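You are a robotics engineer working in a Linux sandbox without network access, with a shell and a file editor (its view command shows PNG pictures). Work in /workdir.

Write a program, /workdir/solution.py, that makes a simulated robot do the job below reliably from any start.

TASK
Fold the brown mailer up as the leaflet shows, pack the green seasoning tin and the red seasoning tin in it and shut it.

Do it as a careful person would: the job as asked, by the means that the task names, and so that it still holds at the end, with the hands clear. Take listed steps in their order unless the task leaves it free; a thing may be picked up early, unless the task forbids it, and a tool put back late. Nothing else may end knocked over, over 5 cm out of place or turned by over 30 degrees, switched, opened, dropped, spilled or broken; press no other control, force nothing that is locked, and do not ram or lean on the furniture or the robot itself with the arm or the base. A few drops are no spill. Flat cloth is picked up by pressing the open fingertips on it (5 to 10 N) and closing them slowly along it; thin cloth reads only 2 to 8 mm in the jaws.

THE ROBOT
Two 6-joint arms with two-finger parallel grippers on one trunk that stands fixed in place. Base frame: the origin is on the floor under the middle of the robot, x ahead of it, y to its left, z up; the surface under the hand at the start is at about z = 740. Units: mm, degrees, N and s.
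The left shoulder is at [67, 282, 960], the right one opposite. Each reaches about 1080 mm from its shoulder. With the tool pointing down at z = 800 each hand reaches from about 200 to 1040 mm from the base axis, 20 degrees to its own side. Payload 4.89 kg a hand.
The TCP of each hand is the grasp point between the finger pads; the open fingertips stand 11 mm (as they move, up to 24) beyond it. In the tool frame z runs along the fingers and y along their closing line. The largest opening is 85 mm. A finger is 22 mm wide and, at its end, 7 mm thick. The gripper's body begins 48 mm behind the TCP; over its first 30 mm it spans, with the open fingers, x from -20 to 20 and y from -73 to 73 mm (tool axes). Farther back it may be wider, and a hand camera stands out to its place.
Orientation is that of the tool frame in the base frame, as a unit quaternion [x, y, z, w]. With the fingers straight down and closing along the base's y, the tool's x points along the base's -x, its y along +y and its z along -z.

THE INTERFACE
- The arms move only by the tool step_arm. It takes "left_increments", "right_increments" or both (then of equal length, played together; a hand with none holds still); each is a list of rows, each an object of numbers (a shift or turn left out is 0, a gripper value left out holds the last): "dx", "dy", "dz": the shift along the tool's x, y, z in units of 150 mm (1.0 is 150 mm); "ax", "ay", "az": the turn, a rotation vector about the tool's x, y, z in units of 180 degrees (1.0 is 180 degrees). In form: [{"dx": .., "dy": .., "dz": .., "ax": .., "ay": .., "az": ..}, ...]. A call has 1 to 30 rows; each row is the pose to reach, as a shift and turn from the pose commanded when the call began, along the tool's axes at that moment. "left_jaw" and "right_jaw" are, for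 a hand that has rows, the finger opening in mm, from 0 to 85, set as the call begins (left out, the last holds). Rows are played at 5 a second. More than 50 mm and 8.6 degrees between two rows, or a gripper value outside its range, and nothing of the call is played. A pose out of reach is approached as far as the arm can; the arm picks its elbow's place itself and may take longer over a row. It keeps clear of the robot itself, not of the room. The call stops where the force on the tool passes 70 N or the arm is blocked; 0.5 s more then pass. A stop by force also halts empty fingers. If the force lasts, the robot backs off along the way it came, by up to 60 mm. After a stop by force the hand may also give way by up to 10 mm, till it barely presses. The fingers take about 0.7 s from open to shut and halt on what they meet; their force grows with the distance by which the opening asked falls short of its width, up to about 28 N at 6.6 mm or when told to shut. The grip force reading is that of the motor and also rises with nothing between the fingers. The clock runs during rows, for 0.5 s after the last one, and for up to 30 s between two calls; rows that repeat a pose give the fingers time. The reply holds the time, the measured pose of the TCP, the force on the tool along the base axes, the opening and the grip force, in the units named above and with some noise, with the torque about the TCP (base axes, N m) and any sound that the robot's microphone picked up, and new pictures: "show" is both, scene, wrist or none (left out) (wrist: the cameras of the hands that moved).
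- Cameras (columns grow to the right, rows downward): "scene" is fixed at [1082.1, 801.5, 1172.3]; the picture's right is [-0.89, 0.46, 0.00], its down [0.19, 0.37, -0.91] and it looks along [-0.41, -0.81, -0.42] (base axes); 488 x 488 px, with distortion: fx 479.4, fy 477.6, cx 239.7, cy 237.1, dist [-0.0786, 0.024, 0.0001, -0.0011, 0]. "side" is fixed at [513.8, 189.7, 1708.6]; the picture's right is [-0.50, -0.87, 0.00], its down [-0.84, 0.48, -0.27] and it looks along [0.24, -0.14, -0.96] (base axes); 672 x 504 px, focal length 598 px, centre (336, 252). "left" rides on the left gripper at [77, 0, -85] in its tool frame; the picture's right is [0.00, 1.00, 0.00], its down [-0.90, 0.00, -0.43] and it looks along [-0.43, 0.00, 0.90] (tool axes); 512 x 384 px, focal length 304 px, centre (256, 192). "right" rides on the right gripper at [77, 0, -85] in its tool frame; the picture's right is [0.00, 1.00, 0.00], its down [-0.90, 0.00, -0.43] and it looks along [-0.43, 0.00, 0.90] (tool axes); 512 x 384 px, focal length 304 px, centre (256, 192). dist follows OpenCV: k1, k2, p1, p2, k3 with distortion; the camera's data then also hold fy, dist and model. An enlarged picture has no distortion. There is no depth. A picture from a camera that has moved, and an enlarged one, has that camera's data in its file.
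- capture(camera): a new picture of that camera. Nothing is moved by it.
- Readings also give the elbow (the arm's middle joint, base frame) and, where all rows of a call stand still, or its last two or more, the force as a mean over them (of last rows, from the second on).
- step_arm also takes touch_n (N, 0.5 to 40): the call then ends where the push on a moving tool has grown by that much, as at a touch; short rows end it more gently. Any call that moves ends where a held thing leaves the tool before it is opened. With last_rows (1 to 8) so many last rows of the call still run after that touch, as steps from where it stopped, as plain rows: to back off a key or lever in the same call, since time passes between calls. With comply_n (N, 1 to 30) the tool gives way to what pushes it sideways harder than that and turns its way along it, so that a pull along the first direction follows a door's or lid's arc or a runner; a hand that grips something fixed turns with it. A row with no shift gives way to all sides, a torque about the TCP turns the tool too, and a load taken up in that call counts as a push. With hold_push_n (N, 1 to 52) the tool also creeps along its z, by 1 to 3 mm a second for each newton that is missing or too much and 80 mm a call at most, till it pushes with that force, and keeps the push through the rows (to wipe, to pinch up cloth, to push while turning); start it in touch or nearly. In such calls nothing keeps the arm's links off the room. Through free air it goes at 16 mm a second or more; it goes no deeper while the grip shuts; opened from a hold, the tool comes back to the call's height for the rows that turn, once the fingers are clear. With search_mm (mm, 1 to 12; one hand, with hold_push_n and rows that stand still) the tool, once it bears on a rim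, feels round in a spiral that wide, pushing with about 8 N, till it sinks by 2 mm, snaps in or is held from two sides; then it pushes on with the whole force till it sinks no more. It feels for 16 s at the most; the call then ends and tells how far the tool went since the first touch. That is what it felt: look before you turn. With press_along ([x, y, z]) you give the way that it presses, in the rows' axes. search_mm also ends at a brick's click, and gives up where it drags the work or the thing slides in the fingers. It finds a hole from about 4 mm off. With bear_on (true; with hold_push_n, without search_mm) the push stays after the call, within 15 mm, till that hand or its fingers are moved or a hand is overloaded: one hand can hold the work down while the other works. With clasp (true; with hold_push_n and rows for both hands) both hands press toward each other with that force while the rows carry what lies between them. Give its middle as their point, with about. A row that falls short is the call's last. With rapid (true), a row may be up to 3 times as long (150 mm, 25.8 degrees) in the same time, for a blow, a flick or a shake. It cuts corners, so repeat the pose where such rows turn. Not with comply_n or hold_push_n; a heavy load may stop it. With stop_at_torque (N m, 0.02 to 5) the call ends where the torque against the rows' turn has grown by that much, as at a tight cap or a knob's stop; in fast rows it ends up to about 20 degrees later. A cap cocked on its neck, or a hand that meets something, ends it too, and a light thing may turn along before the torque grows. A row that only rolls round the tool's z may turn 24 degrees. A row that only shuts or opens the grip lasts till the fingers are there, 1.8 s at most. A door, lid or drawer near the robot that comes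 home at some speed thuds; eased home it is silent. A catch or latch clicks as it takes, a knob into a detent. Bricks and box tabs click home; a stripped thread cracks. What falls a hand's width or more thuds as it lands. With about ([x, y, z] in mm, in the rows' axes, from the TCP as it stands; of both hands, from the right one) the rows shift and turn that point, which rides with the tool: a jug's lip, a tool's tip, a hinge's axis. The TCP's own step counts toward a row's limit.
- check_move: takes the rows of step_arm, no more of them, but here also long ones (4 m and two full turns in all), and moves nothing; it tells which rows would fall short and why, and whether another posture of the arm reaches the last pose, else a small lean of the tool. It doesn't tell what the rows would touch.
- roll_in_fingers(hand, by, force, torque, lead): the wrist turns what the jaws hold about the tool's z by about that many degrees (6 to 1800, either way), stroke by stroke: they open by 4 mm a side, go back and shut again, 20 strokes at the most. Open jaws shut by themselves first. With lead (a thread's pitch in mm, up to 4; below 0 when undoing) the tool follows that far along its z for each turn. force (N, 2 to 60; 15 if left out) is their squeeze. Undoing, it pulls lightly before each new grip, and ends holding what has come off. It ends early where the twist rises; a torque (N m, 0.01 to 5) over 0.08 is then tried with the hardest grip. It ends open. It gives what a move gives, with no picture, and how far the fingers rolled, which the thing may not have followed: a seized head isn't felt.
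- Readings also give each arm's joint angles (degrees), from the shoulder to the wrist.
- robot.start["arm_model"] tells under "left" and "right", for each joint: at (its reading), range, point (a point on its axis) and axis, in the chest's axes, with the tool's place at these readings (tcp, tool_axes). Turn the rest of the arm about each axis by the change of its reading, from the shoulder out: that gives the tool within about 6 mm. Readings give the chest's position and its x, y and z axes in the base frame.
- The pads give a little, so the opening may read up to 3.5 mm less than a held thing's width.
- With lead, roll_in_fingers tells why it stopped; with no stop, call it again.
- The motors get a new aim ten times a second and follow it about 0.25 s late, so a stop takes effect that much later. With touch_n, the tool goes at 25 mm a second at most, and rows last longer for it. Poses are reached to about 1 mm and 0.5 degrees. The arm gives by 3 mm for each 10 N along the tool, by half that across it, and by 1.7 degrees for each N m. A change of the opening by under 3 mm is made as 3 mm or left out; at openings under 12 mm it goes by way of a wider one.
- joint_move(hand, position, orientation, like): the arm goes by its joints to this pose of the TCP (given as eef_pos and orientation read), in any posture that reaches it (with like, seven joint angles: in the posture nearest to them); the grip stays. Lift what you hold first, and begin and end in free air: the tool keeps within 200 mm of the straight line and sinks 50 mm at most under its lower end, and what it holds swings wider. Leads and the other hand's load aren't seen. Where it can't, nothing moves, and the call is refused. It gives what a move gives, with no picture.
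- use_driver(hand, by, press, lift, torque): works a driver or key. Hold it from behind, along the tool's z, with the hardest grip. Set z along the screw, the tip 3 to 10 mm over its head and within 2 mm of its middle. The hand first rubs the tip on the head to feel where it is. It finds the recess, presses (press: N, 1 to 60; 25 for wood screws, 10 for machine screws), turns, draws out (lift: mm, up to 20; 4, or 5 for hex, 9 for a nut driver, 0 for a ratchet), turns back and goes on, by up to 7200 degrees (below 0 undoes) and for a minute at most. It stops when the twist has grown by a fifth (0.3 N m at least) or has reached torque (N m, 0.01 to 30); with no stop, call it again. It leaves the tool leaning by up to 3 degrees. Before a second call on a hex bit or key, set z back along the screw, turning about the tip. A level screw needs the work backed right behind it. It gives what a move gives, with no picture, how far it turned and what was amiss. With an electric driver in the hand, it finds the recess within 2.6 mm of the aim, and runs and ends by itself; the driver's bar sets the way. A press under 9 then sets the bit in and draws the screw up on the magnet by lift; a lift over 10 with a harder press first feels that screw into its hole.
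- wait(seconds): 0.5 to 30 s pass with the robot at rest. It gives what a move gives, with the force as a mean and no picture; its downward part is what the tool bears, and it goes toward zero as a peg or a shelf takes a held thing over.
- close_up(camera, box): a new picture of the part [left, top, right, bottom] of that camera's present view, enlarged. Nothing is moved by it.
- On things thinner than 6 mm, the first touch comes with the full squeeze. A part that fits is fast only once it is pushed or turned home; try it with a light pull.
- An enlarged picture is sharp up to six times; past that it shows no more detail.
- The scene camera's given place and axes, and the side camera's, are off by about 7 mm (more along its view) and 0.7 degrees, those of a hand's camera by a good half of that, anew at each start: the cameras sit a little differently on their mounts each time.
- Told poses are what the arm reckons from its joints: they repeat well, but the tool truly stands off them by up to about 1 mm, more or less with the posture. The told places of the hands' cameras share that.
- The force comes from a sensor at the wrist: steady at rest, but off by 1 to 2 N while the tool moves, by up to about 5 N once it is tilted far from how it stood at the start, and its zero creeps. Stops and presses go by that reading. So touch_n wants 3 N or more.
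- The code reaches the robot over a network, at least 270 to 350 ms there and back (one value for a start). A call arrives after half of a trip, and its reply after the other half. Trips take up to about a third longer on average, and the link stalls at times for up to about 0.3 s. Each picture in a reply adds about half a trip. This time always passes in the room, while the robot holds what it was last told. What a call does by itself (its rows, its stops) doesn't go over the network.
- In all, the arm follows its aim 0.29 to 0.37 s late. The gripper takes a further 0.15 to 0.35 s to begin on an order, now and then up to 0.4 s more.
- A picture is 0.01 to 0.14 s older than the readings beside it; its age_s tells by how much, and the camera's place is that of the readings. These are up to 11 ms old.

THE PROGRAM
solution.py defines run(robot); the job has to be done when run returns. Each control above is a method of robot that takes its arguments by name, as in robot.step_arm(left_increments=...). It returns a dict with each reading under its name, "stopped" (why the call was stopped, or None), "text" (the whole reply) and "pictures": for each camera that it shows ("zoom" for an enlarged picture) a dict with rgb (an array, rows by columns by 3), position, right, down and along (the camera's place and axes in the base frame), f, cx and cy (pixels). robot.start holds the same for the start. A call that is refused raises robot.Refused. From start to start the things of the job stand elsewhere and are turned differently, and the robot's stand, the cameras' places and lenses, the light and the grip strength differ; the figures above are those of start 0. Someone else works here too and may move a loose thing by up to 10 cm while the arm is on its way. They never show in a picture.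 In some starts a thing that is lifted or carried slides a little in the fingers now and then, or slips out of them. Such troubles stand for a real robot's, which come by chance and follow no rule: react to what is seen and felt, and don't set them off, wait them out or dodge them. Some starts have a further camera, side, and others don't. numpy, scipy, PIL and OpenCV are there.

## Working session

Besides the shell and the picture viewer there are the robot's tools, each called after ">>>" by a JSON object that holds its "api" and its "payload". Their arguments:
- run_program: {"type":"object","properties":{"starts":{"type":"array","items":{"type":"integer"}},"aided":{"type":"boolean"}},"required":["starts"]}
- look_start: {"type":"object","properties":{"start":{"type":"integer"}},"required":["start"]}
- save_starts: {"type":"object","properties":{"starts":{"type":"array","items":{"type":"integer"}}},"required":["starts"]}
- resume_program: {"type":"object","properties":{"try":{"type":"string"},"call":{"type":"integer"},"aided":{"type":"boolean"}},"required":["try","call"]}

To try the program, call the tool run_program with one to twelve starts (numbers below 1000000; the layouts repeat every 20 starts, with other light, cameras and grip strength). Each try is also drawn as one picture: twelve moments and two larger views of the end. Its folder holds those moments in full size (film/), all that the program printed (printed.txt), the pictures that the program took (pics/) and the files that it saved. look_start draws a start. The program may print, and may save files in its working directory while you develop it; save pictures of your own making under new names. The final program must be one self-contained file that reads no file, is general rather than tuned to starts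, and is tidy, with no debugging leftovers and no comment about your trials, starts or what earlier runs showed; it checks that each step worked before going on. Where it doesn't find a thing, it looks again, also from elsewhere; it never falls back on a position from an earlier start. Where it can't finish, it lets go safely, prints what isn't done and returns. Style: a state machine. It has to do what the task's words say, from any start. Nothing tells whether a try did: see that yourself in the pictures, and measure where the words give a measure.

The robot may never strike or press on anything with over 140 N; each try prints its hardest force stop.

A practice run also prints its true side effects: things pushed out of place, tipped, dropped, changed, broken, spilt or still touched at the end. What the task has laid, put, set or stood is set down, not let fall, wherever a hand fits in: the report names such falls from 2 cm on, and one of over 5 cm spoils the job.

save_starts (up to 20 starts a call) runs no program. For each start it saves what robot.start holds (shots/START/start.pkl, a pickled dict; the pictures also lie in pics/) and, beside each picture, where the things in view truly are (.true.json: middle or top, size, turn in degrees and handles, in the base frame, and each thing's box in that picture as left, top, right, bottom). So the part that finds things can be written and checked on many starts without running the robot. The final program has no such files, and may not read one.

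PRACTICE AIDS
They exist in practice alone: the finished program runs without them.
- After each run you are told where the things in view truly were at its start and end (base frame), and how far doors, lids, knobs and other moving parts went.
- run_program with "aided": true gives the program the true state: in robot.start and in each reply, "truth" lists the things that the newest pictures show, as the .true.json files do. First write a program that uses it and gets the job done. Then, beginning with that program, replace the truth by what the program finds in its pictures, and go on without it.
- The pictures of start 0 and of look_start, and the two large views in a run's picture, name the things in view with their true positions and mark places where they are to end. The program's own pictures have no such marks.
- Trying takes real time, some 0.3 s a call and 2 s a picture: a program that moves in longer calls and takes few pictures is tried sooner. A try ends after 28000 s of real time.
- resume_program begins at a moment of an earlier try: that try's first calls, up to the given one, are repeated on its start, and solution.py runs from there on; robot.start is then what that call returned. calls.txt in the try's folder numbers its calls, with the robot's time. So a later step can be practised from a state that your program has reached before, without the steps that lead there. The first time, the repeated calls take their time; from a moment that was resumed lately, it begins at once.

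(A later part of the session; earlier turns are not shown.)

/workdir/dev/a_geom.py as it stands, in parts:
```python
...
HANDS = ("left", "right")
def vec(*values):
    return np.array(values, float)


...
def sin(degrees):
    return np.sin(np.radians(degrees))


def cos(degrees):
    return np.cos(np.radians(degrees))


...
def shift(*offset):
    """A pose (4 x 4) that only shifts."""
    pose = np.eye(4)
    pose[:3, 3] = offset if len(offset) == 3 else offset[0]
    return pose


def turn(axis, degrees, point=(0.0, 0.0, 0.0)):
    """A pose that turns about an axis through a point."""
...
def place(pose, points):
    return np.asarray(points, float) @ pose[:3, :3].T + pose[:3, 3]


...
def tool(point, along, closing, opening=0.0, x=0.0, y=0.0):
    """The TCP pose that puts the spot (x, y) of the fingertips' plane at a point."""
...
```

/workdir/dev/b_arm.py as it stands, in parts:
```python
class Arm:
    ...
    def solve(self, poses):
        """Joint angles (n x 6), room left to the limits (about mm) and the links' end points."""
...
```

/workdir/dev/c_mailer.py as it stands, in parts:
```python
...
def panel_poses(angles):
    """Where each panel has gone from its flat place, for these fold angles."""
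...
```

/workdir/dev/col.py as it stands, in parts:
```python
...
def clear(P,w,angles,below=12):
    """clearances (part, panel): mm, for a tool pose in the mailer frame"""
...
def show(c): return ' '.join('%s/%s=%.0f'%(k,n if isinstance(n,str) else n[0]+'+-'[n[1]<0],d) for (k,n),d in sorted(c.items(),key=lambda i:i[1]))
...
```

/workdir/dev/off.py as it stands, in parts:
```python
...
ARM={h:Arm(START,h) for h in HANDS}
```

```bash
cd /workdir && cat dev/x_bot.py dev/p1.py dev/p2.py dev/p3.py dev/e40.py dev/col.py dev/off.py
```

```text
np.set_printoptions(precision=1, suppress=True, linewidth=200)
class Bot:
    def __init__(s, robot):
        s.r = robot; s.truth = {}; s.cams = {}; s.n = -1; s.fresh = []
        s.take(robot.start)
        s.cmd = {h: s.meas(h) for h in HANDS}
        s.arm = {h: Arm(START, h) for h in HANDS}
    def take(s, r):
        s.last = {**getattr(s, "last", {}), **r}; s.n += 1
        s.cams.update(r.get('pictures', {}))
        if 'truth' in r:
            s.fresh = r['truth']
            for t in r['truth']: s.truth[t['name']] = t
        return r
    def meas(s, h):
        P = shift(s.last[h + '_eef_pos']); P[:3, :3] = Rotation.from_quat(s.last[h + '_orientation']).as_matrix(); return P
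    def F(s, h): return vec(*s.last[h + '_contact_force'])
    def rows(s, h, poses):
        out = []
        for P in poses:
            D = inverse(s.cmd[h]) @ P
            out.append(dict(zip(('dx', 'dy', 'dz', 'ax', 'ay', 'az'), map(float, (*D[:3, 3] / 150, *Rotation.from_matrix(D[:3, :3]).as_rotvec() / np.pi)))))
        return out
    quiet = False
    def go(s, h, poses, step=40, ang=8, jaw=None, retry=True, **kw):
        if isinstance(poses, np.ndarray) and poses.ndim == 2: poses = [poses]
        pts = []; a = s.cmd[h]
        for P in poses: pts += between(a, P, step, ang); a = P
        q, room, _ = s.arm[h].solve(pts); a_end = pts[-1]
        if room.min() < 3: print('?? room', h, room.min().round(), q[room.argmin()])
        while pts:
            part, pts = pts[:30], pts[30:]
            a = {h + '_increments': s.rows(h, part)}; a.update(kw)
            if jaw is not None: a[h + '_jaw'] = float(jaw)
            r = s.take(s.r.step_arm(**a))
            extra = [l for l in r['text'].split('\n') if not l.startswith(('clock', 'left_', 'right_', 'chest', 'left joints', 'right joints', 'stops so far'))]
            if extra and not s.quiet and 'as much as was asked' not in extra[0]: print('!!', s.n, h, extra)
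            if r['stopped'] or 'hold_push_n' in kw or 'out of reach' in r['text']:
                s.cmd[h] = s.meas(h)
                if r['stopped'] and 'left the tool' in r['text'] and 'touch_n' not in kw and retry: pts = between(s.cmd[h], a_end, step, ang)
                elif r['stopped']: break
            else: s.cmd[h] = part[-1]
        return r
    def by(s, h, d, **kw): return s.go(h, shift(d) @ s.cmd[h], **kw)
    def fly(s, h, P, up=1000, jaw=None):
        """rise, cross in joint space, come down"""
        A = s.cmd[h]; a = shift(0, 0, max(0, up - A[2, 3])) @ A; b = shift(0, 0, max(0, up - P[2, 3])) @ P
        q = s.arm[h].solve([a, b])[0]
        n = int(max(2, abs(q[1] - q[0]).max() / 6))
        ea = a @ inverse(s.arm[h].pose(q[0]))
        return s.go(h, [a] + [s.arm[h].pose(q[0] + (q[1] - q[0]) * t) for t in np.linspace(0, 1, n + 1)[1:-1]] + [b, P], jaw=jaw)
    def jaw(s, h, w, n=3, **kw): return s.go(h, [s.cmd[h]] * n, jaw=w, **kw)
    def cap(s, c): return s.take(s.r.capture(camera=c))
    def wait(s, t): return s.take(s.r.wait(seconds=t))
    def press(s, h, force, d=-Z, far=30):
        s.by(h, d * far, step=2, touch_n=3.5); s.go(h, [shift(d * (force - 1) / 2.3) @ s.cmd[h]] * 2)
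    def zoom(s, c, P, half=60):
        p = s.cams[c] if c in s.cams else s.cap(c)['pictures'][c]
        d = P - p['position']; u = p['cx'] + p['f'] * (d @ p['right']) / (d @ p['along']); v = p['cy'] + p['f'] * (d @ p['down']) / (d @ p['along'])
        H, W = p['rgb'].shape[:2]; hh = half * H / W
        u = np.clip(u, half, W - half); v = np.clip(v, hh, H - hh)
        return s.take(s.r.close_up(camera=c, box=[int(u - half), int(v - hh), int(u + half), int(v + hh)]))
    def angles(s):
        short = lambda n: ''.join(w[0].upper() if w in ('left', 'right') else w[:2] for w in n[13:].split())
        return ' '.join('%s=%.0f' % (short(t['name']), t['now']) for t in sorted(s.fresh, key=lambda t: t['name']) if 'now' in t and abs(t['now']) > 1.5)
    def box(s):
        t = s.truth['brown mailer']; return shift(t['centre'][0], t['centre'][1], 740) @ turn(Z, t['yaw'])
    def say(s, what, h=None):
        t = s.truth['brown mailer']
        print(what, '#%d' % s.n, s.angles(), [round(v) for v in t['centre']], round(t['yaw']), 'tilt', t['tilt'], s.box()[:3, :3].T @ s.F(h) if h else '')
L,R=HANDS
def rel(b,h,B): return place(inverse(B),b.meas(h)[:3,3])
def hold(b,B,x=190,tilt=50,force=25):
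    P=B@tool((x,0,18),(-sin(tilt),0,-cos(tilt)),Y,70,x=-11)
    b.fly(R,P,jaw=70); b.press(R,force); b.say('held',R)
def side_face(B,point,push,opening,cam=-1,lean=0):
    """vertical hand whose x face looks along push; cam=+1 camera leads"""
    push=unit(push); along=-Z*cos(lean)+push*sin(lean)
    closing=np.cross(along,push*cam)
    return B@tool(point,along,closing,opening,x=11*cam)
def arc(hinge,out,length,th,r2=None,lag=12):
    """tip corner for a vertical pusher at wall angle th"""
    n=out*sin(th)-Z*cos(th); d=out*cos(th)+Z*sin(th)
    if th<=90:
        p=hinge+d*length+n*1.5
        return p-Z*lag*np.clip((th-30)/60,0,1)
    return hinge+d*(length-lag)+n*1.5
def find_edge(b,B,edge,push,opening,cam=-1,up=900):
    b.fly(L,side_face(B,edge-push*8+Z*12,push,opening,cam),up=up,jaw=opening)
    b.by(L,-Z*25,step=2,touch_n=3.5); b.wait(0.5); f=b.F(L)[2]; P=b.meas(L)
    b.go(L,[shift(0,0,f/2.3*0+0.2)@P]*2); b.say('down f=%.1f'%f,L); print(rel(b,L,B))
    b.by(L,B[:3,:3]@push*16,step=1.5,touch_n=3); b.wait(0.5); b.say('edge',L); print(rel(b,L,B))
def drag(b,h,P,move,force=12,w=70):
    b.fly(h,P,jaw=w,up=900); b.press(h,force); A=b.cmd[h]
    b.go(h,move@A,step=15,ang=4); b.say('dragged',h); b.by(h,Z*80)
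def bear(b,h,force,n=8,d=-Z):
    a=b.cmd[h][:3,:3].T@d
    b.go(h,[b.cmd[h]]*n,hold_push_n=force,bear_on=True,press_along=[float(v) for v in a])
def push(b,h,poses,force,d,**kw):
    a=b.cmd[h][:3,:3].T@d
    return b.go(h,poses,hold_push_n=force,press_along=[float(v) for v in a],**kw)
def touch(b,h,far=30,d=-Z,n=3.5):
    b.by(h,d*far,step=1.5,touch_n=n)
def hold_at(b,h,P,w,force=30,up=900):
    b.fly(h,shift(0,0,15)@P,jaw=w,up=up); touch(b,h); bear(b,h,force)
def corner(hinge,out,length,th):
    return hinge+(out*cos(th)+Z*sin(th))*length+(out*sin(th)-Z*cos(th))*1.5

def lift(b,h,B,hinge,out,length,w,top,force,cam=-1,up=900,rate=3):
    D=-B[:3,:3]@out; at=lambda p: side_face(B,p,-out,w,cam)
    e=corner(hinge,out,length,0)
    b.fly(h,at(e+out*7+Z*6),up=up,jaw=w); touch(b,h,14)
    z=rel(b,h,B)[2]-tip_reach(w)+0.7
    b.go(h,[at(e+out*6+Z*z)]*2); push(b,h,[b.cmd[h]]*7,force,D)
    A=b.cmd[h]; n=int(top*length/57/rate)
    push(b,h,[shift(B[:3,:3]@(corner(hinge,out,length,t)-e))@A for t in list(np.linspace(0,top,n+1)[1:])+[top]],force,D)
    b.go(h,[at(corner(hinge,out,length+8,top)),at(e+out*12+Z*length*sin(top)*0.7)],step=8); b.say('off')
    return at
def floor_hold(b,h,B,x,y,tilt,cam_y,force=35,up=900):
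    s=1 if h==R else -1
    along=vec(-s*sin(tilt),0,-cos(tilt)); closing=np.cross(along,Y*cam_y)
    hold_at(b,h,B@tool((x,y,3),along,closing,0,y=-6.5*np.sign(closing[2])),0,force,up)
def ang(b,name): return b.truth['brown mailer '+name]['now']
def slide(b,h,G):
    for k in range(6):
        B=b.box(); E=G@inverse(B); d=G[:3,3]-B[:3,3]; a=np.degrees(np.arctan2(E[1,0],E[0,0]))
        if np.linalg.norm(d)<8 and abs(a)<2: break
        g=1.25; p=place(B,(0,15,0))-d*0.12; p[2]=758
        b.fly(h,tool(p,-Z,-B[:3,0],80),jaw=80,up=820); touch(b,h,n=4)
        A=b.cmd[h]; goal=shift(d*g)@turn(Z,a*g,B[:3,3])@A
        for j in range(5):
            goal[2,3]=b.cmd[h][2,3]; b.quiet=True
            r=b.go(h,[b.cmd[h]]*2+[goal],step=15,ang=3,hold_push_n=15,retry=False); b.quiet=False
            if not r['stopped']: break
        b.quiet=True; b.by(h,Z*50); b.quiet=False; b.say('slid')
def front(b,h,peak=155):
    o=other(h); s=1 if o==R else -1; B=b.box()
    b.fly(h,side_face(B,(0,-130,120),Y,34),up=850,jaw=34)
    floor_hold(b,o,B,45*s,25,50,1,up=850); B=b.box()
    H=vec(35*s,-54,1.5); out=-Y
    lift(b,h,B,H,out,63,34,38,16,up=800); t0=ang(b,'front wall')
    B=b.box(); H=vec(-25*s,-54,1.5); at=lambda p: side_face(B,p,-out,34); D=-B[:3,:3]@out
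    c=corner(H,out,63,t0); b.go(h,[at(c+out*10+Z*10),at(c+out*5-Z*10)]); push(b,h,[b.cmd[h]]*5,8,D); A=b.cmd[h]
    push(b,h,[shift(B[:3,:3]@(corner(H,out,63,t)-c))@A for t in list(np.linspace(t0,55,8)[1:])+[55]],8,D)
    b.go(h,[at(corner(H,out,63,t)-Z*l) for t,l in ((62,10),(70,10),(80,11),(90,12))]+[at(corner(H,out,51,t)) for t in np.linspace(100,peak,9)]+[at(corner(H,out,51,peak))]*2); b.say('over',h)
    b.go(h,[at(corner(H,out,51,t)) for t in list(range(140,99,-8))+list(range(97,69,-3))]+[at(corner(H,out,51,70)+out*10)]); b.by(h,Z*80); b.say('free')
def edge_of(b,names,lengths,y0=54):
    t=0; p=vec(y0,1.5)
    for n,l in zip(names,lengths):
        t+=ang(b,n); p=p+l*vec(cos(t),sin(t))
    return p
def ear_pose(side,end,wall,phi,tilt,yaw,rho=33,r=28):
    name=(('front','back')[end>0]+' ear',side); A={'front':wall,'back':wall,name:phi}
    T=panel_poses(A)[name]
    n=-T[:3,2]; p=place(T,(side*(90+rho),end*(54+r),0))
    up=vec(side*cos(yaw)*sin(tilt),-end*sin(yaw)*sin(tilt),cos(tilt))
    P=tool(p,-up,np.cross(up,Z))
    c=np.array([(x,y,24.2) for x in (-11,11) for y in (-6.5,6.5)]+[(x,y,12) for x in (-11,11) for y in (-13,13)])
    return shift(n*-((place(P,c)-p)@n).min())@P,A
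EAR=((-30,45,-15),(-15,45,-15),(0,45,-15),(30,45,0),(60,40,10),(90,35,30),(120,30,50),(150,25,70),(165,25,75))
def tr(b):
    A={}
    for n in PANELS:
        if n=='floor': continue
        full={'front':'front wall','back':'back wall','lid':'lid','tuck':'tuck flap'}.get(n) or ('left ','right ')[n[1]>0]+{'outer':'outer wall','top':'wall top','inner':'inner wall','wing':'lid wing'}.get(n[0],n[0])
        A[n]=b.truth.get('brown mailer '+full,{}).get('now',0)
    return A
def ear_at(side,end,wall,phi,up,cam,rho=33,r=28):
    name=(('front','back')[end>0]+' ear',side); T=panel_poses({'front':wall,'back':wall,name:phi})[name]
    n=-T[:3,2]; p=place(T,(side*(90+rho),end*(54+r),0))
    P=tool(p,-up,np.cross(-up,cam))
    c=np.array([(x,y,24.2) for x in (-11,11) for y in (-6.5,6.5)]+[(x,y,z) for x in (-11,11) for y in (-13,13) for z in (12,-8)])
    return shift(n*-((place(P,c)-p)@n).min())@P
def ears_way(side,end,wall):
    if end>0: return [ear_pose(side,1,wall,*a)[0] for a in EAR]
    out=[]
    for phi,tilt,fw in ((-35,12,15),(-15,12,15),(0,12,15),(30,14,10),(60,16,3),(90,18,0),(120,20,-3),(145,22,-6),(168,22,-8)):
        out.append(ear_at(side,-1,wall,phi,unit(vec(side*sin(tilt),-sin(fw),1)),side*X,rho=32,r=24))
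    return out
def chain_tip(b,side):
    A=tr(b); T=panel_poses(A)['inner',side]; return place(T,(side*223.5,0,0))
def astride(B,side,x,z,w,y=0,lean=15):
    """x: where the leading finger's pad face is"""
    along=vec(0,sin(lean),-cos(lean))
    return B@tool((side*(x+w/2),y,z),along,np.cross(along,-Y),w)
def back_over(b,h,B,peak=155,r=78):
    at=lambda t,r,lean: side_face(B,corner(vec(-20,54,1.5),Y,r,t),-Y,34,-1,lean)
    b.go(h,[at(*a) for a in ((95,150,30),(97,110,32),(98,r+5,32))],step=15,ang=4); b.say('low',h)
    b.go(h,[at(*a) for a in ((108,r,25),(125,r,12),(140,r,3),(peak,r-2,0),(peak,r-2,0),(peak,r-2,0))],step=12,ang=4); b.cap('side'); b.say('over',h)
    b.go(h,[at(*a) for a in ((140,r,3),(125,r,12),(108,r,25),(90,r,35),(76,r,42),(66,r+10,45))],step=10,ang=5); b.cap('side'); b.say('off',h)
def ears(b,h,side):
    B=b.box(); way=[B@ear_pose(side,1,80,*a)[0] for a in EAR[:-1]+((158,25,72),)]
    b.go(h,[shift(B[:3,:3]@vec(side*60,30,40))@way[0],way[0]],jaw=0)
    b.go(h,way[1:]+way[-1:],step=12,ang=7); b.say('ear',h)
    b.go(h,way[-2:5:-1],step=12,ang=7); b.by(h,B[:3,:3]@vec(side*15,0,70))
    way=[B@P for P in ears_way(side,-1,80)]
    b.go(h,[shift(0,0,70)@way[0],way[0]])
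    b.go(h,way[1:]+way[-1:],step=12); b.say('ear',h)
    b.go(h,way[-2:4:-1],step=12); b.by(h,Z*70); b.cap('side'); b.say('ears',h)
def chain_up(b,h,side,w=20):
    B=b.box(); o=X*side
    lift(b,h,B,vec(160*side,0,1.5),o,63.5,w,50,12,cam=-1,up=850); B=b.box()
    at=lambda x,z,lean: side_face(B,(x*side,0,z),-o,w,-1,lean)
    st=lambda t,r,lean: at(93.3+r*cos(t),1.5+r*sin(t),lean)
    b.go(h,[at(231,20,0),at(229,6,8)])
    b.go(h,[at(219,6,8),st(8,121,8),st(16,117,8),st(25,113,5),st(35,108,0)],step=5)
    b.go(h,[st(t,104,0) for t in (45,55,65,75,85)],step=12); b.say('85',h)
def retreat(b,h,far=120):
    b.quiet=True; b.go(h,[shift(0,0,4)@b.cmd[h],shift(0,0,15)@b.cmd[h]@shift(0,0,-far)]); b.quiet=False
def wall_hold(b,h,B):
    s=1 if h==R else -1
    P=B@tool((152*s,0,3),(-s*sin(55),0,-cos(55)),Y*s,70,x=-11)
    b.fly(h,shift(0,0,8)@P,jaw=70,up=800); touch(b,h); bear(b,h,32)
def firsts(b,h):
    o=other(h); s=1 if o==R else -1; B=b.box()
    b.fly(h,side_face(B,(0,-130,120),Y,20),up=850,jaw=20)
    floor_hold(b,o,B,45*s,25,50,1,up=850); B=b.box()
    lift(b,h,B,vec(35*s,-54,1.5),-Y,63,20,42,16,up=800)
    retreat(b,o,150); b.fly(h,side_face(B,(0,280,120),-Y,20),up=900)
    floor_hold(b,o,B,35*s,160,50,-1,up=800); B=b.box()
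    lift(b,h,B,vec(20*s,221.5,1.5),Y,56,20,42,16,up=800); retreat(b,o,100)
def overfold(b,h,at,low,name):
    for k,(peak,n) in enumerate(((163,2),(163,2),(163,2))):
        b.go(h,[at(t) for t in list(np.linspace(low+10,peak,8))+[peak]*n],step=12); b.say('over',h)
        b.quiet=True; b.go(h,[at(t) for t in np.linspace(150,low,7)]+[at(low,12)],step=12); b.quiet=False; b.cap('side'); b.say('free')
        if ang(b,name)>88: break
def back(b,h):
    o=other(h); s=1 if o==R else -1; wall_hold(b,o,b.box()); B=b.box(); x=30*s
    at=lambda y,z,lean: side_face(B,(x,y,z),-Y,20,-1,lean)
    st=lambda t,r,lean: at(54+r*cos(t),1.5+r*sin(t),lean)
    b.go(h,[at(284,22,0),at(281,10,20)])
    b.go(h,[at(273,10,20),at(270,14,25),at(265,20,30)]+[st(t,205,30) for t in (8,12,16,20)],step=5)
    b.go(h,[st(t,200,30) for t in (25,35,45)]+[st(t,196,min(30,125-t) if t<125 else 0) for t in range(55,141,10)],step=20); b.say('135',h)
    b.go(h,[st(t,196,min(30,125-t) if t<125 else 0) for t in range(125,54,-10)],step=25); b.cap('side'); b.say('off',h)
    w=lambda t,d=0: side_face(B,corner(vec(x,54,1.5),Y,50,t)+Y*d,-Y,20,-1,np.clip((135-t)*0.75,0,50))
    b.go(h,[w(62,90),w(62,8)])
    overfold(b,h,w,72,'back wall')
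    b.go(h,[w(72,70),shift(0,0,150)@w(72,90)])
def front2(b,h):
    o=other(h); s=1 if o==R else -1; B=b.box(); x=30*s
    at=lambda y,z,lean: side_face(B,(x,-y,z),Y,20,-1,lean)
    b.fly(h,at(126,20,0),up=980)
    b.go(h,[at(122,8,15)]); b.go(h,[at(112,9,18),at(107,14,22),at(98,22,25),at(88,32,25)],step=5); b.say('in',h)
    w=lambda t,d=0: side_face(B,corner(vec(x,-54,1.5),-Y,50,t)-Y*d,Y,20,-1,np.clip((115-t)*0.5,10,25))
    b.go(h,[w(50),w(60),w(72)]); overfold(b,h,w,72,'front wall'); b.by(h,Z*80)
def walls_up(b,h,side):
    B=b.box()
    f=lambda y: side_face(B,(55*side,y,40),Y,0,-1,15)
    b.go(h,[shift(0,0,60)@f(-85),f(-85)]); b.go(h,[f(-52),f(-52),f(-70),f(-80)],step=8); b.by(h,Z*70); b.say('front',h)
    up=vec(side*cos(35)*sin(45),sin(35)*sin(45),cos(45)); f=lambda y: B@tool((78*side,y,35),-up,np.cross(up,Z))
    b.go(h,[shift(B[:3,:3]@vec(side*90,-50,40))@f(95),shift(B[:3,:3]@vec(side*80,0,20))@f(95),f(90)]); b.go(h,[f(63),f(63)],step=8); b.say('back',h); b.go(h,[f(85)],step=8)
    b.by(h,B[:3,:3]@vec(side*90,10,30)); b.cap('side'); b.say('walls',h)
def roll(b,h,side):
    B=b.box()
    b.go(h,[astride(B,side,90,104,20)],step=10,jaw=20); b.say('twist',h)
    b.go(h,[astride(B,side,68,95,20)],step=10)
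    b.go(h,[astride(B,side,62,88,50)],step=10,jaw=50); b.say('open',h)
    for x,z,w in ((55,78,50),(54,66,50),(58,54,44),(64,42,36),(72,32,26)):
        b.go(h,[astride(B,side,x,z,w)]*2,step=6,jaw=w); b.say('%d %d'%(x,z),h)
        if b.F(h)[2]>25: return
    r=b.go(h,[astride(B,side,90,28,0)]*7,step=6,jaw=0); b.say('shut',h); print(b.last[h+'_grip_width'],b.last[h+'_grasp_force'])
    b.jaw(h,40); b.quiet=True; b.by(h,Z*100); b.quiet=False; b.cap('side'); b.say('free'); b.zoom('side',B[:3,3]+Z*30,100)
EARS={1:((-35,42,-45,17),(-15,42,-45,17),(5,42,-38,17),(30,40,-20,17),(60,37,5,19),(90,33,30,23),(120,28,50,27),(145,25,68,29),(160,25,72,29)),
      -1:((-35,30,-80,17),(-15,30,-80,17),(5,30,-70,17),(30,30,-50,17),(60,28,-25,19),(90,25,0,23),(120,23,15,28),(145,22,20,30),(163,22,22,30))}
def ear_way(side,end,wall=83): return [ear_pose(side,end,wall,phi,tilt,yaw,36 if phi<70 else 33,r)[0] for phi,tilt,yaw,r in EARS[end]]
def ears(b,h,side):
    B=b.box(); way=[B@P for P in ear_way(side,1)]
    b.go(h,[shift(B[:3,:3]@vec(side*70,-110,90))@way[0],shift(B[:3,:3]@vec(side*70,10,50))@way[0],way[0]],jaw=0)
    b.go(h,way[1:]+way[-1:],step=12,ang=7); b.say('ear',h)
    b.go(h,way[-2:5:-1]+[shift(B[:3,:3]@vec(side*15,0,60))@way[6]],step=15,ang=8)
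    way=[B@P for P in ear_way(side,-1)]
    b.go(h,[shift(0,0,80)@way[3],shift(0,0,70)@way[0],way[0]])
    b.go(h,way[1:]+way[-1:],step=12,ang=7); b.say('ear',h)
    b.go(h,way[-2:5:-1]+[shift(B[:3,:3]@vec(side*15,0,60))@way[6]],step=15); b.cap('side'); b.say('ears',h)
def chain_up(b,h,side,w=20):
    B=b.box(); o=X*side
    lift(b,h,B,vec(160*side,0,1.5),o,63.5,w,50,12,cam=-1,up=850); B=b.box()
    at=lambda x,z,lean=0: side_face(B,(x*side,0,z),-o,w,-1,lean)
    b.go(h,[at(231,20),at(229,4)])
    b.go(h,[at(213,5)]+[at(93.3+122*cos(t),122*sin(t)-26) for t in (18,22,27,33)],step=5); b.say('33',h)
    b.go(h,[at(93.3+122*cos(t),122*sin(t)-26) for t in (40,50,60,70,80)],step=12); b.say('80',h)
def chain_up(b,h,side,w=20):
    B=b.box(); o=X*side
    lift(b,h,B,vec(160*side,0,1.5),o,63.5,w,60,12,cam=-1,up=850); B=b.box()
    at=lambda x,z,lean=0: side_face(B,(x*side,0,z),-o,w,-1,lean)
    b.go(h,[at(231,20,10),at(228,7.5,15)])
    b.go(h,[at(215,7.5,15)]+[at(93.3+120*cos(t)-7,120*sin(t)-24,18) for t in (18,22,27,33)],step=5); b.say('33',h)
    b.go(h,[at(93.3+120*cos(t)-7,120*sin(t)-24,18) for t in (40,50,60,70,78)],step=12); b.say('78',h)
def straddle(B,side,lead,w,tilt,lean=8):
    """lead: (x,z) of the leading pad's tip"""
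    along=unit(vec(-side*sin(tilt),sin(lean)*cos(tilt),-cos(tilt)*cos(lean))); c=unit(np.cross(along,-Y))
    return B@tool(vec(side*lead[0],0,lead[1])+c*np.sign(c[0])*side*w/2,along,c,w)
def roll(b,h,side):
    B=b.box(); S=lambda *a: straddle(B,side,*a)
    b.go(h,[S((104,96),20,25)],step=10,jaw=20); b.say('twist',h)
    b.go(h,[S((80,92),20,30)],step=10)
    b.go(h,[S((66,90),60,30)]*2,step=10,jaw=60); b.say('open',h)
    for x,z,w,t in ((43,80,60,30),(40,68,60,22),(46,52,50,12),(58,38,37,5),(72,30,23,0)):
        b.go(h,[S((x,z),w,t)]*2,step=6,ang=4,jaw=w); b.say('%d %d'%(x,z),h)
        if b.F(h)[2]>25: return
    r=b.go(h,[S((90,28),0,0)]*7,step=6,jaw=0); b.say('shut',h); print(b.last[h+'_grip_width'],b.last[h+'_grasp_force'])
    b.jaw(h,40); b.quiet=True; b.by(h,Z*100); b.quiet=False; b.cap('side'); b.say('free'); b.zoom('side',B[:3,3]+Z*30,100)
def overfold(b,h,at,low,name):
    peak=156
    b.go(h,[at(t) for t in list(np.linspace(low+10,peak,8))+[peak]*2],step=12); b.wait(14); b.say('held',h)
    b.quiet=True; b.go(h,[at(t) for t in np.linspace(150,low,7)]+[at(low,12)],step=12); b.quiet=False; b.cap('side'); b.say('free')
EARS={1:((-48,42,-45,17),(-25,42,-45,17),(5,42,-38,17),(30,40,-20,17),(60,37,5,19),(90,33,30,23),(120,28,50,27),(145,25,68,29),(162,25,72,29)),
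      -1:((-48,30,-80,17),(-25,30,-80,17),(5,30,-70,17),(30,30,-50,17),(60,28,-25,19),(90,25,0,23),(120,23,15,28),(145,22,20,30),(165,22,22,30))}
def ears(b,h,side,wall=88):
    B=b.box(); way=[B@P for P in ear_way(side,1,wall)]
    b.go(h,[shift(B[:3,:3]@vec(side*70,-110,90))@way[0],shift(B[:3,:3]@vec(side*70,10,50))@way[0],way[0]],jaw=0)
    b.go(h,way[1:]+way[-1:],step=12,ang=7); b.wait(12); b.say('ear',h)
    b.go(h,way[-2:5:-1]+[shift(B[:3,:3]@vec(side*15,0,60))@way[6]],step=15,ang=8)
    way=[B@P for P in ear_way(side,-1,wall)]
    b.go(h,[shift(0,0,80)@way[3],shift(0,0,70)@way[0],way[0]])
    b.go(h,way[1:]+way[-1:],step=12,ang=7); b.wait(12); b.say('ear',h)
    b.go(h,way[-2:5:-1]+[shift(B[:3,:3]@vec(side*15,0,60))@way[6]],step=15); b.cap('side'); b.say('ears',h)
def hold_in(b,h,B,point,tilt,force=35,far=150):
    s=1 if h==R else -1
    along=vec(-s*sin(tilt),0,-cos(tilt)); closing=np.cross(along,-Y)
    P=B@tool(point,along,closing,0,y=-6.5*np.sign(closing[2])); Q=shift(0,0,10)@P
    b.fly(h,Q@shift(0,0,-far),up=850,jaw=0); b.go(h,Q); touch(b,h,16); bear(b,h,force)
def tab(b,side):
    A=tr(b); p=place(panel_poses(A)['inner',side],(side*227.2,0,1.5))
    return '%.1f %.1f %.1f tab x %.1f z %.1f'%(A['outer',side],A['top',side],A['inner',side],abs(p[0]),p[2])
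def seat(b,h,side):
    B=b.box(); S=lambda *a: straddle(B,side,*a); D=B[:3,0]*side
    b.go(h,[S((74,27),40,-3)]*3,jaw=40); print('a',tab(b,side))
    A=b.cmd[h]; push(b,h,[shift(0,0,z)@A for z in np.linspace(0,12,14)],7,D); print('up',tab(b,side),rel(b,h,B),B[:3,:3].T@b.F(h))
    A=b.cmd[h]; push(b,h,[shift(0,0,-z)@A for z in np.linspace(0,12,14)],5,D); print('down',tab(b,side),rel(b,h,B),B[:3,:3].T@b.F(h))
    b.by(h,-D*10,step=1.5); print('off',tab(b,side)); b.by(h,Z*55)
    b.go(h,[S((81,78),0,0,6)],jaw=0); b.jaw(h,0); touch(b,h,14); push(b,h,[b.cmd[h]]*15,30,-Z); print('press',tab(b,side))
    b.by(h,Z*60); b.cap('side'); b.say('free')
def seat(b,h,side):
    B=b.box(); S=lambda *a: straddle(B,side,*a); D=B[:3,0]*side
    for k in range(3):
        b.go(h,[S((89,26),0,0)]*4,jaw=0); print('shut',tab(b,side),b.last[h+'_grip_width'])
        b.go(h,[S((89,36),0,0)]*3,step=1.5); print('up',tab(b,side),b.last[h+'_grip_width'],B[:3,:3].T@b.F(h))
        if b.last[h+'_grip_width']<11: break
        b.go(h,[S((76,34),24,0)]*2,jaw=24); b.go(h,[S((76,26),24,0)])
    b.go(h,[S((85.5,36),18,0)]*4,jaw=18); print('open',tab(b,side),B[:3,:3].T@b.F(h))
    A=b.cmd[h]; push(b,h,[shift(0,0,-z)@A for z in [0]*4+list(np.linspace(0,10,14))],5,D); print('down',tab(b,side),rel(b,h,B),B[:3,:3].T@b.F(h))
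    b.go(h,[S((79,28),22,0)]*3,jaw=22); print('off',tab(b,side)); b.by(h,Z*55)
    b.go(h,[S((81,78),0,0,6)],jaw=0); b.jaw(h,0); touch(b,h,14); push(b,h,[b.cmd[h]]*15,30,-Z); print('press',tab(b,side))
    b.by(h,Z*60); b.cap('side'); b.say('free')
def sp(side,x,z,y=0,tilt=0,lean=0,twist=90,w=0):
    """leading fingertip edge (twist 0) or leading pad tip (twist 90) at (x,y,z)"""
    P=turn(X,lean)@turn(Y,side*tilt)@turn(Z,-side*twist)@tool((0,0,0),-Z,-side*Y,w)
    tip=place(P,(-11*cos(twist),side*w/2*sin(twist),tip_reach(w)))
    return shift(vec(side*x,y,z)-tip)@P
def raise_way(side,w=20):
    out=[sp(side,228,7.5,0,15,0,0,w),sp(side,215,7.5,0,15,0,0,w)]
    for t in (18,22,27,33,40,50,60,70,78):
        k=np.clip((t-22)/38,0,1); out.append(sp(side,86.3+120*cos(t),120*sin(t)-24,-14*k,18,12*k,0,w))
    return out
ROLL=((104,96,-12,25,14,20),(80,92,-10,30,16,20),(66,90,-8,30,18,60),(43,80,-4,30,20,60),(40,68,0,22,24,60),(46,52,6,12,28,50),(58,36,14,3,34,37),(67,24,18,0,36,28))
def chain_up(b,h,side,w=20):
    B=b.box(); o=X*side
    lift(b,h,B,vec(160*side,0,1.5),o,63.5,w,60,12,cam=-1,up=850); B=b.box(); way=[B@P for P in raise_way(side)]
    b.go(h,[shift(0,0,12)@way[0],way[0]]); b.go(h,way[1:6],step=5); b.say('33',h); b.go(h,way[6:],step=12); b.say('78',h)
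def roll(b,h,side):
    B=b.box()
    for x,z,y,t,l,w in ROLL:
        b.go(h,[B@sp(side,x,z,y,t,l,90,w)]*2,step=8,ang=7,jaw=w); print(x,z,tab(b,side),B[:3,:3].T@b.F(h))
    b.go(h,[B@sp(side,91,24,18,0,36)]*6,jaw=0); b.say('shut',h); print(tab(b,side),b.last[h+'_grip_width'])
    push(b,h,[b.cmd[h]]*16,45,-Z); print('push',tab(b,side),B[:3,:3].T@b.F(h),place(inverse(B)@b.meas(h),(11,0,24)))
    b.jaw(h,25); print('open',tab(b,side),B[:3,:3].T@b.F(h),place(inverse(B)@b.meas(h),(11,0,24)))
    b.go(h,b.cmd[h]@shift(0,0,-110)); b.cap('side'); b.say('free')
def carry(b,h,side,G):
    B=b.box(); P=sp(side,80,24,18,0,36,90,20)
    b.fly(h,B@P@shift(0,0,-90),jaw=20,up=860); b.go(h,B@P,step=15); b.go(h,[B@sp(side,90,24,18,0,36)]*6,jaw=0); print(b.last[h+'_grip_width'],B[:3,:3].T@b.F(h))
    A=b.cmd[h]; T=inverse(b.box())@A
    b.go(h,[shift(0,0,2)@g@T for g in between(b.box(),G,15,4)]); push(b,h,[b.cmd[h]]*10,35,-Z,bear_on=True); b.cap('side'); b.say('moved',h)
    print((b.meas(h)@inverse(T))[:3,3])
def run(robot):
    b=Bot(robot); b.cap('side'); B=b.box()
    retreat(b,L,150); b.by(L,vec(0,150,60)); carry(b,R,1,shift(690,-90,740)@turn(Z,-95))
    b.fly(L,b.box()@shift(-70,-110,90)@ear_way(-1,1,88)[0],up=900)
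    ears(b,L,-1); chain_up(b,L,-1); roll(b,L,-1); b.jaw(R,25); b.go(R,b.cmd[R]@shift(0,0,-110)); b.cap('side'); b.zoom('side',b.box()[:3,3]+Z*30,100)
def hull_points(poly, xs, step=4):
    """surface points of a prism: polygon (y,s), x range"""
    poly=np.array(poly,float); pts=[]
    X_=np.linspace(*xs,max(2,int((xs[1]-xs[0])/step)+1))
    for a,b in zip(poly,np.roll(poly,-1,0)):
        for t in np.linspace(0,1,max(2,int(np.linalg.norm(b-a)/step)+1)):
            pts+=[(x,*(a+(b-a)*t)) for x in X_]
    c=poly.astype(np.float32)
    for y in np.arange(poly[:,0].min(),poly[:,0].max(),step):
        for s in np.arange(poly[:,1].min(),poly[:,1].max(),step):
            if cv2.pointPolygonTest(c,(float(y),float(s)),False)>0: pts+=[(xs[0],y,s),(xs[1],y,s)]
    return np.array(pts)
_G={}
def gripper(w):
    w=round(w)
    if w not in _G:
        t=24.2-tip_reach(w); h=w/2; parts={}
        both=lambda p: np.vstack([p,p*[1,-1,1]])
        parts['finger']=both(hull_points([(h,t),(h+6.5,t),(h+6.5,t+6),(h+13,t+12),(h+13,t+42),(h,t+42)],(-11,11),2.5))
        parts['link']=both(np.vstack([hull_points([(h+13,t+40),(h+28,t+45),(61+12*w/85,84),(38,122),(10,122),(10,72)],(-13,13)),hull_points([(h+3,t+42),(h+20,t+45),(25,80),(5,80)],(-19,19))]))
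        parts['palm']=hull_points([(-38,72),(38,72),(38,122),(-38,122)],(-22,22),6)
        parts['body']=np.array([(42*cos(a),42*sin(a),s) for a in range(0,360,10) for s in range(110,320,7)])
        parts['box']=hull_points([(-25,105),(25,105),(25,142),(-25,142)],(-52,-28),6)
        parts['cam']=hull_points([(-25,103),(25,103),(25,137),(-25,137)],(40,97),6)
        _G[w]={k:np.c_[p[:,:2],24.2-p[:,2]] for k,p in parts.items()}
    return _G[w]
def poly_dist(poly,p):
    a=np.array(poly,float); b=np.roll(a,-1,0); d=b-a
    t=np.clip(((p[:,None]-a)*d).sum(2)/(d*d).sum(1),0,1)
    dist=np.linalg.norm(p[:,None]-a-t[...,None]*d,axis=2).min(1)
    cr=((a[:,1]>p[:,None,1])!=(b[:,1]>p[:,None,1]))&(p[:,None,0]<a[:,0]+(p[:,None,1]-a[:,1])*d[:,0]/np.where(d[:,1]==0,1e-9,d[:,1]))
    return np.where(cr.sum(1)%2==1,0,dist)
def clear(P,w,angles,below=12):
    """clearances (part, panel): mm, for a tool pose in the mailer frame"""
    out={}; T=panel_poses(angles)
    for k,p in gripper(w).items():
        q=place(P,p)
        if q[:,2].min()<below: out[k,'table']=q[:,2].min()
        for n,t in T.items():
            l=place(inverse(t),q); l=l[abs(l[:,2]-1.5)<below+2]
            if len(l):
                d=(np.hypot(poly_dist(PANELS[n][3],l[:,:2]),l[:,2]-1.5)-1.5).min()
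                if d<below: out[k,n]=d
    return out
def show(c): return ' '.join('%s/%s=%.0f'%(k,n if isinstance(n,str) else n[0]+'+-'[n[1]<0],d) for (k,n),d in sorted(c.items(),key=lambda i:i[1]))
def apart(P,w,Q,v):
    from scipy.spatial import cKDTree
    a=place(P,np.vstack(list(gripper(w).values()))); b=place(Q,np.vstack(list(gripper(v).values())))
    return cKDTree(a).query(b[::2])[0].min()
import pickle
for f in ('a_geom','b_arm','c_mailer','col'): exec(open('/workdir/dev/'+f+'.py').read())
START=pickle.load(open('/workdir/shots/0/start.pkl','rb'))
np.set_printoptions(precision=1, suppress=True, linewidth=200)
ARM={h:Arm(START,h) for h in HANDS}
```

```bash
cd /workdir && cat shots/11/pics/000_scene.true.json; echo; ls shots/11/pics; tail -30 runs/050_start11/calls.txt; nproc; free -g
```

```text
{"time_s": 0.0, "things": [{"name": "brown mailer", "centre": [760.0, 51.0, 741.0], "size": [186.0, 108.0, 3.0], "yaw": -156.0, "tilt": 0, "foot_top_z": [740.0, 743.0], "box": [215, 275, 311, 322]}, {"name": "seasoning tin", "centre": [537.0, -138.0, 756.0], "size": [94.0, 54.0, 18.0], "yaw": -166.0, "tilt": 0, "foot_top_z": [747.0, 765.0], "box": [278, 237, 313, 255]}, {"name": "brown mailer inside", "top": [762.0, 47.0, 743.0], "size": [142.0, 81.0], "yaw": -156.0}, {"name": "seasoning tin", "centre": [562.0, -235.0, 756.0], "size": [94.0, 54.0, 18.0], "yaw": -166.0, "tilt": 0, "foot_top_z": [747.0, 765.0], "box": [250, 230, 284, 246]}, {"name": "brown mailer front wall", "centre": [726.0, 129.0, 741.0], "moves": "turns", "axis": [0.92, 0.4, 0.0], "pivot": [738.0, 100.0, 741.0], "now": 0.0, "shut_open": [90.0, 0.0], "box": [264, 287, 338, 332]}, {"name": "prep board", "centre": [550.0, -187.0, 743.0], "size": [120.0, 190.0, 7.0], "yaw": -166.0, "tilt": 0, "foot_top_z":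 [740.0, 747.0], "box": [243, 237, 320, 261]}, {"name": "brown mailer left front ear", "centre": [831.0, 173.0, 741.0], "handles": [[849.0, 177.0, 741.0]], "moves": "turns", "axis": [0.4, -0.92, 0.0], "pivot": [808.0, 166.0, 741.0], "now": -0.0, "shut_open": [90.0, 0.0], "box": [251, 321, 294, 342]}, {"name": "brown mailer right front ear", "centre": [622.0, 83.0, 741.0], "handles": [[607.0, 72.0, 741.0]], "moves": "turns", "axis": [-0.4, 0.92, 0.0], "pivot": [643.0, 94.0, 741.0], "now": -0.0, "shut_open": [90.0, 0.0], "box": [311, 280, 341, 295]}, {"name": "brown mailer left outer wall", "centre": [875.0, 101.0, 741.0], "moves": "turns", "axis": [0.4, -0.92, 0.0], "pivot": [846.0, 88.0, 741.0], "now": -0.0, "shut_open": [90.0, 0.0], "box": [192, 305, 263, 337]}, {"name": "brown mailer right lid wing", "centre": [731.0, -147.0, 741.0], "handles": [[714.0, -165.0, 741.0]], "moves": "turns", "axis": [-0.4, 0.92, 0.0], "pivot": [752.0, -136.0, 741.0], "now": 0.0, "shut_open": [90.0, 0.0], "box": [210, 256, 244, 270]}, {"name": "brown mailer right outer wall", "centre": [645.0, 1.0, 741.0], "moves": "turns", "axis": [-0.4, 0.92, 0.0], "pivot": [674.0, 14.0, 741.0], "now": -0.0, "shut_open": [90.0, 0.0], "box": [269, 267, 325, 288]}, {"name": "brown mailer left wall top", "centre": [907.0, 115.0, 741.0], "moves": "turns", "axis": [0.4, -0.92, 0.0], "pivot": [903.0, 113.0, 741.0], "now": 0.0, "shut_open": [90.0, 0.0], "box": [193, 318, 241, 338]}, {"name": "brown mailer right wall top", "centre": [613.0, -13.0, 741.0], "moves": "turns", "axis": [-0.4, 0.92, 0.0], "pivot": [617.0, -12.0, 741.0], "now": 0.0, "shut_open": [90.0, 0.0], "box": [284, 266, 324, 277]}, {"name": "brown mailer right back ear", "centre": [689.0, -72.0, 741.0], "handles": [[671.0, -75.0, 741.0]], "moves":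 "turns", "axis": [-0.4, 0.92, 0.0], "pivot": [712.0, -64.0, 741.0], "now": 0.0, "shut_open": [90.0, 0.0], "box": [246, 264, 277, 276]}, {"name": "brown mailer left inner wall", "centre": [938.0, 128.0, 741.0], "handles": [[959.0, 138.0, 741.0]], "moves": "turns", "axis": [0.4, -0.92, 0.0], "pivot": [910.0, 116.0, 741.0], "now": 0.0, "shut_open": [90.0, 0.0], "box": [170, 319, 239, 355]}, {"name": "brown mailer right inner wall", "centre": [582.0, -27.0, 741.0], "handles": [[561.0, -36.0, 741.0]], "moves": "turns", "axis": [-0.4, 0.92, 0.0], "pivot": [610.0, -14.0, 741.0], "now": 0.0, "shut_open": [90.0, 0.0], "box": [285, 259, 333, 276]}]}
000_left.json
000_left.png
000_left.true.json
000_right.json
000_right.png
000_right.true.json
000_scene.json
000_scene.png
000_scene.true.json
000_side.json
000_side.png
000_side.true.json
141 457.4 s step_arm
142 457.7 s capture
143 461.4 s step_arm
144 463.0 s step_arm
145 465.2 s step_arm
146 467.7 s step_arm
147 473.4 s step_arm
148 476.0 s step_arm
149 477.6 s step_arm
150 481.4 s step_arm
151 484.3 s step_arm
152 488.1 s step_arm
153 489.9 s step_arm
154 491.6 s step_arm
155 494.2 s step_arm
156 495.8 s step_arm
157 497.5 s step_arm
158 499.4 s step_arm
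159 500.6 s step_arm
160 502.9 s step_arm
161 504.2 s step_arm
162 505.4 s step_arm
163 509.6 s step_arm
164 512.6 s step_arm
165 515.1 s step_arm
166 515.5 s capture
167 517.7 s step_arm
168 519.2 s step_arm
169 519.6 s capture
170 520.2 s close_up
2
               total        used        free      shared  buff/cache   available
Mem:               3           0           3           0           0           3
Swap:              0           0           0
```

View /workdir/start0/pics/000_scene.png

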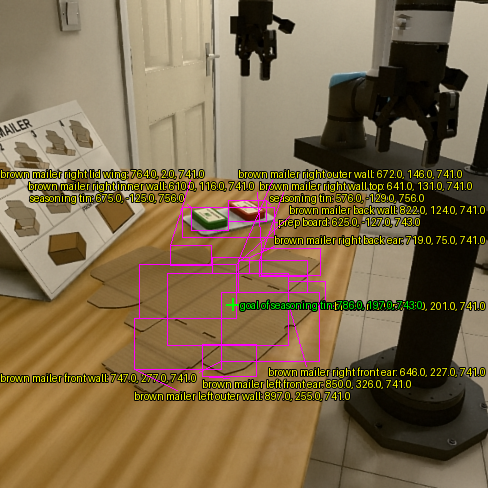

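```bash
cd /workdir && cat > dev/p4.py <<'E'
def pusher(T,spot,side,tilt,az):
    """closed fingers on a panel's outer face; az from the side toward the front"""
    n=-T[:3,2]; p=place(T,spot); up=vec(side*cos(az)*sin(tilt),-sin(az)*sin(tilt),cos(tilt))
    P=tool(p,-up,np.cross(up,Z))
    c=np.array([(x,y,24.2) for x in (-11,11) for y in (-6.5,6.5)]+[(x,y,12) for x in (-11,11) for y in (-13,13)])
    return shift(n*-((place(P,c)-p)@n).min())@P
BOXED={'front':90,'back':90,**{(n,s):90 for n in ('front ear','back ear','outer','top','inner') for s in (-1,1)}}
WING=((-25,45,-28),(0,45,-25),(30,45,-8),(60,45,12),(90,42,35),(120,40,52),(150,40,62),(178,40,68))
def wing_way(side,lid=0,rho=33,h=50):
    return [pusher(panel_poses({**BOXED,'lid':lid,('wing',side):phi})['wing',side],(side*(82.3+rho),117+h,0),side,t,az) for phi,t,az in WING]
def tuck_grip(lid,tuck,cam,w=3,gap=22,x=0):
    T=panel_poses({**BOXED,'lid':lid,'tuck':tuck})['tuck']
    return T@tool((x,221.5+gap,1.5),-Y,Z*cam,w)
def vee(lid,tuck,b,lean,cam,x=0):
    """rear fingertip on the lid b from the crease, front fingertip on the tuck; pose, opening"""
    T=panel_poses({**BOXED,'lid':lid,'tuck':tuck}); p=place(T['lid'],(x,221.5-b,0)); along=vec(0,sin(lean),-cos(lean)); c=np.cross(along,X)
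    c=c*-np.sign(c[1]); n=-T['tuck'][:3,2]; q=place(T['tuck'],(x,221.5,0)); w=(q-p)@n/(c@n)
    a=(p+c*w-q)@T['tuck'][:3,1]
    return p,along,c,w,a
E
cat > tmp/w1.py <<'E'
exec(open('/workdir/dev/off.py').read()); exec(open('/workdir/dev/p4.py').read())
B=shift(690,-90,740)@turn(Z,-95)
for side,h in ((1,'right'),(-1,'left')):
  for (phi,t,az),P in zip(WING,wing_way(side)):
    A={**BOXED,'tuck':20,('wing',side):min(phi,170)}
    print(side,phi,ARM[h].solve(B@P)[1].round(),show(clear(P,0,A,20)) if side>0 else '')
for lid,tuck in ((0,20),(-15,50),(-30,80),(-40,105),(-45,120),(-50,130),(-50,140)):
    A={**BOXED,'lid':lid,'tuck':tuck,('wing',1):98,('wing',-1):98}
    for cam in (1,-1):
        P=tuck_grip(lid,tuck,cam); print(lid,tuck,'camx',P[0,0].round(),[(ARM[h].solve(B@P)[1].round()) for h in HANDS],show(clear(P,3,A,15)) if cam>0 else '')
for lid,tuck,b,lean in ((0,80,20,0),(20,80,25,0),(35,80,30,5),(45,80,32,10),(45,95,32,10),(48,112,32,15),(58,112,32,20),(66,108,32,20),(70,100,32,20)):
    p,al,c,w,a=vee(lid,tuck,b,lean,1); print(lid,tuck,'w %.0f a %.0f'%(w,a),p,p+c*w)
E
python3 tmp/w1.py
```

```text
1 -25 [93.] finger/wing+=-0 link/wing+=6
1 0 [91.] finger/wing+=-0 link/wing+=12
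1 30 [78.] finger/wing+=0 link/wing+=15
1 60 [76.] finger/wing+=0 link/wing+=18
1 90 [106.] finger/wing+=0 link/wing+=19
1 120 [117.] finger/wing+=0
1 150 [124.] finger/wing+=0 finger/lid=13
1 178 [131.] finger/wing+=-1 finger/lid=1 link/wing+=16 link/lid=17 box/tuck=17 link/tuck=19
-1 -25 [49.] 
-1 0 [76.] 
-1 30 [76.] 
-1 60 [79.] 
-1 90 [114.] 
-1 120 [149.] 
-1 150 [168.] 
-1 178 [174.] 
0 20 camx 1.0 [array([123.]), array([168.])] finger/tuck=-0 link/tuck=8
0 20 camx -1.0 [array([123.]), array([158.])] 
-15 50 camx 1.0 [array([149.]), array([153.])] finger/tuck=0 link/tuck=8
-15 50 camx -1.0 [array([149.]), array([153.])] 
-30 80 camx 1.0 [array([134.]), array([139.])] finger/tuck=-0 link/tuck=8
-30 80 camx -1.0 [array([134.]), array([139.])] 
-40 105 camx 1.0 [array([122.]), array([127.])] finger/tuck=-0 link/tuck=8
-40 105 camx -1.0 [array([122.]), array([127.])] 
-45 120 camx 1.0 [array([116.]), array([121.])] finger/tuck=-0 link/tuck=8 finger/lid=14
-45 120 camx -1.0 [array([116.]), array([121.])] 
-50 130 camx 1.0 [array([108.]), array([106.])] finger/tuck=-0 link/tuck=8 finger/lid=10
-50 130 camx -1.0 [array([108.]), array([106.])] 
-50 140 camx 1.0 [array([90.]), array([75.])] finger/tuck=0 finger/lid=7 link/tuck=8
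-50 140 camx -1.0 [array([90.]), array([75.])] 
0 80 w -121 a -124 [  0.   55.5 149. ] [  0.  176.1 149. ]
20 80 w 149 a 141 [  0.   28.2 139.7] [   0.  -120.7  139.7]
35 80 w 90 a 78 [  0.   12.5 126.4] [  0.  -77.2 118.5]
45 80 w 78 a 63 [  0.    3.8 116.8] [  0.  -72.5 103.4]
45 95 w 52 a 41 [  0.    3.8 116.8] [  0.  -47.5 107.8]
48 112 w 39 a 33 [  0.    1.1 114.1] [  0.  -36.3 104.1]
58 112 w 37 a 29 [  0.   -6.7 104.2] [  0.  -41.1  91.7]
66 108 w 36 a 24 [  0.  -11.6  95.4] [  0.  -45.5  83. ]
70 100 w 38 a 23 [  0.  -13.6  90.7] [  0.  -49.7  77.6]
```

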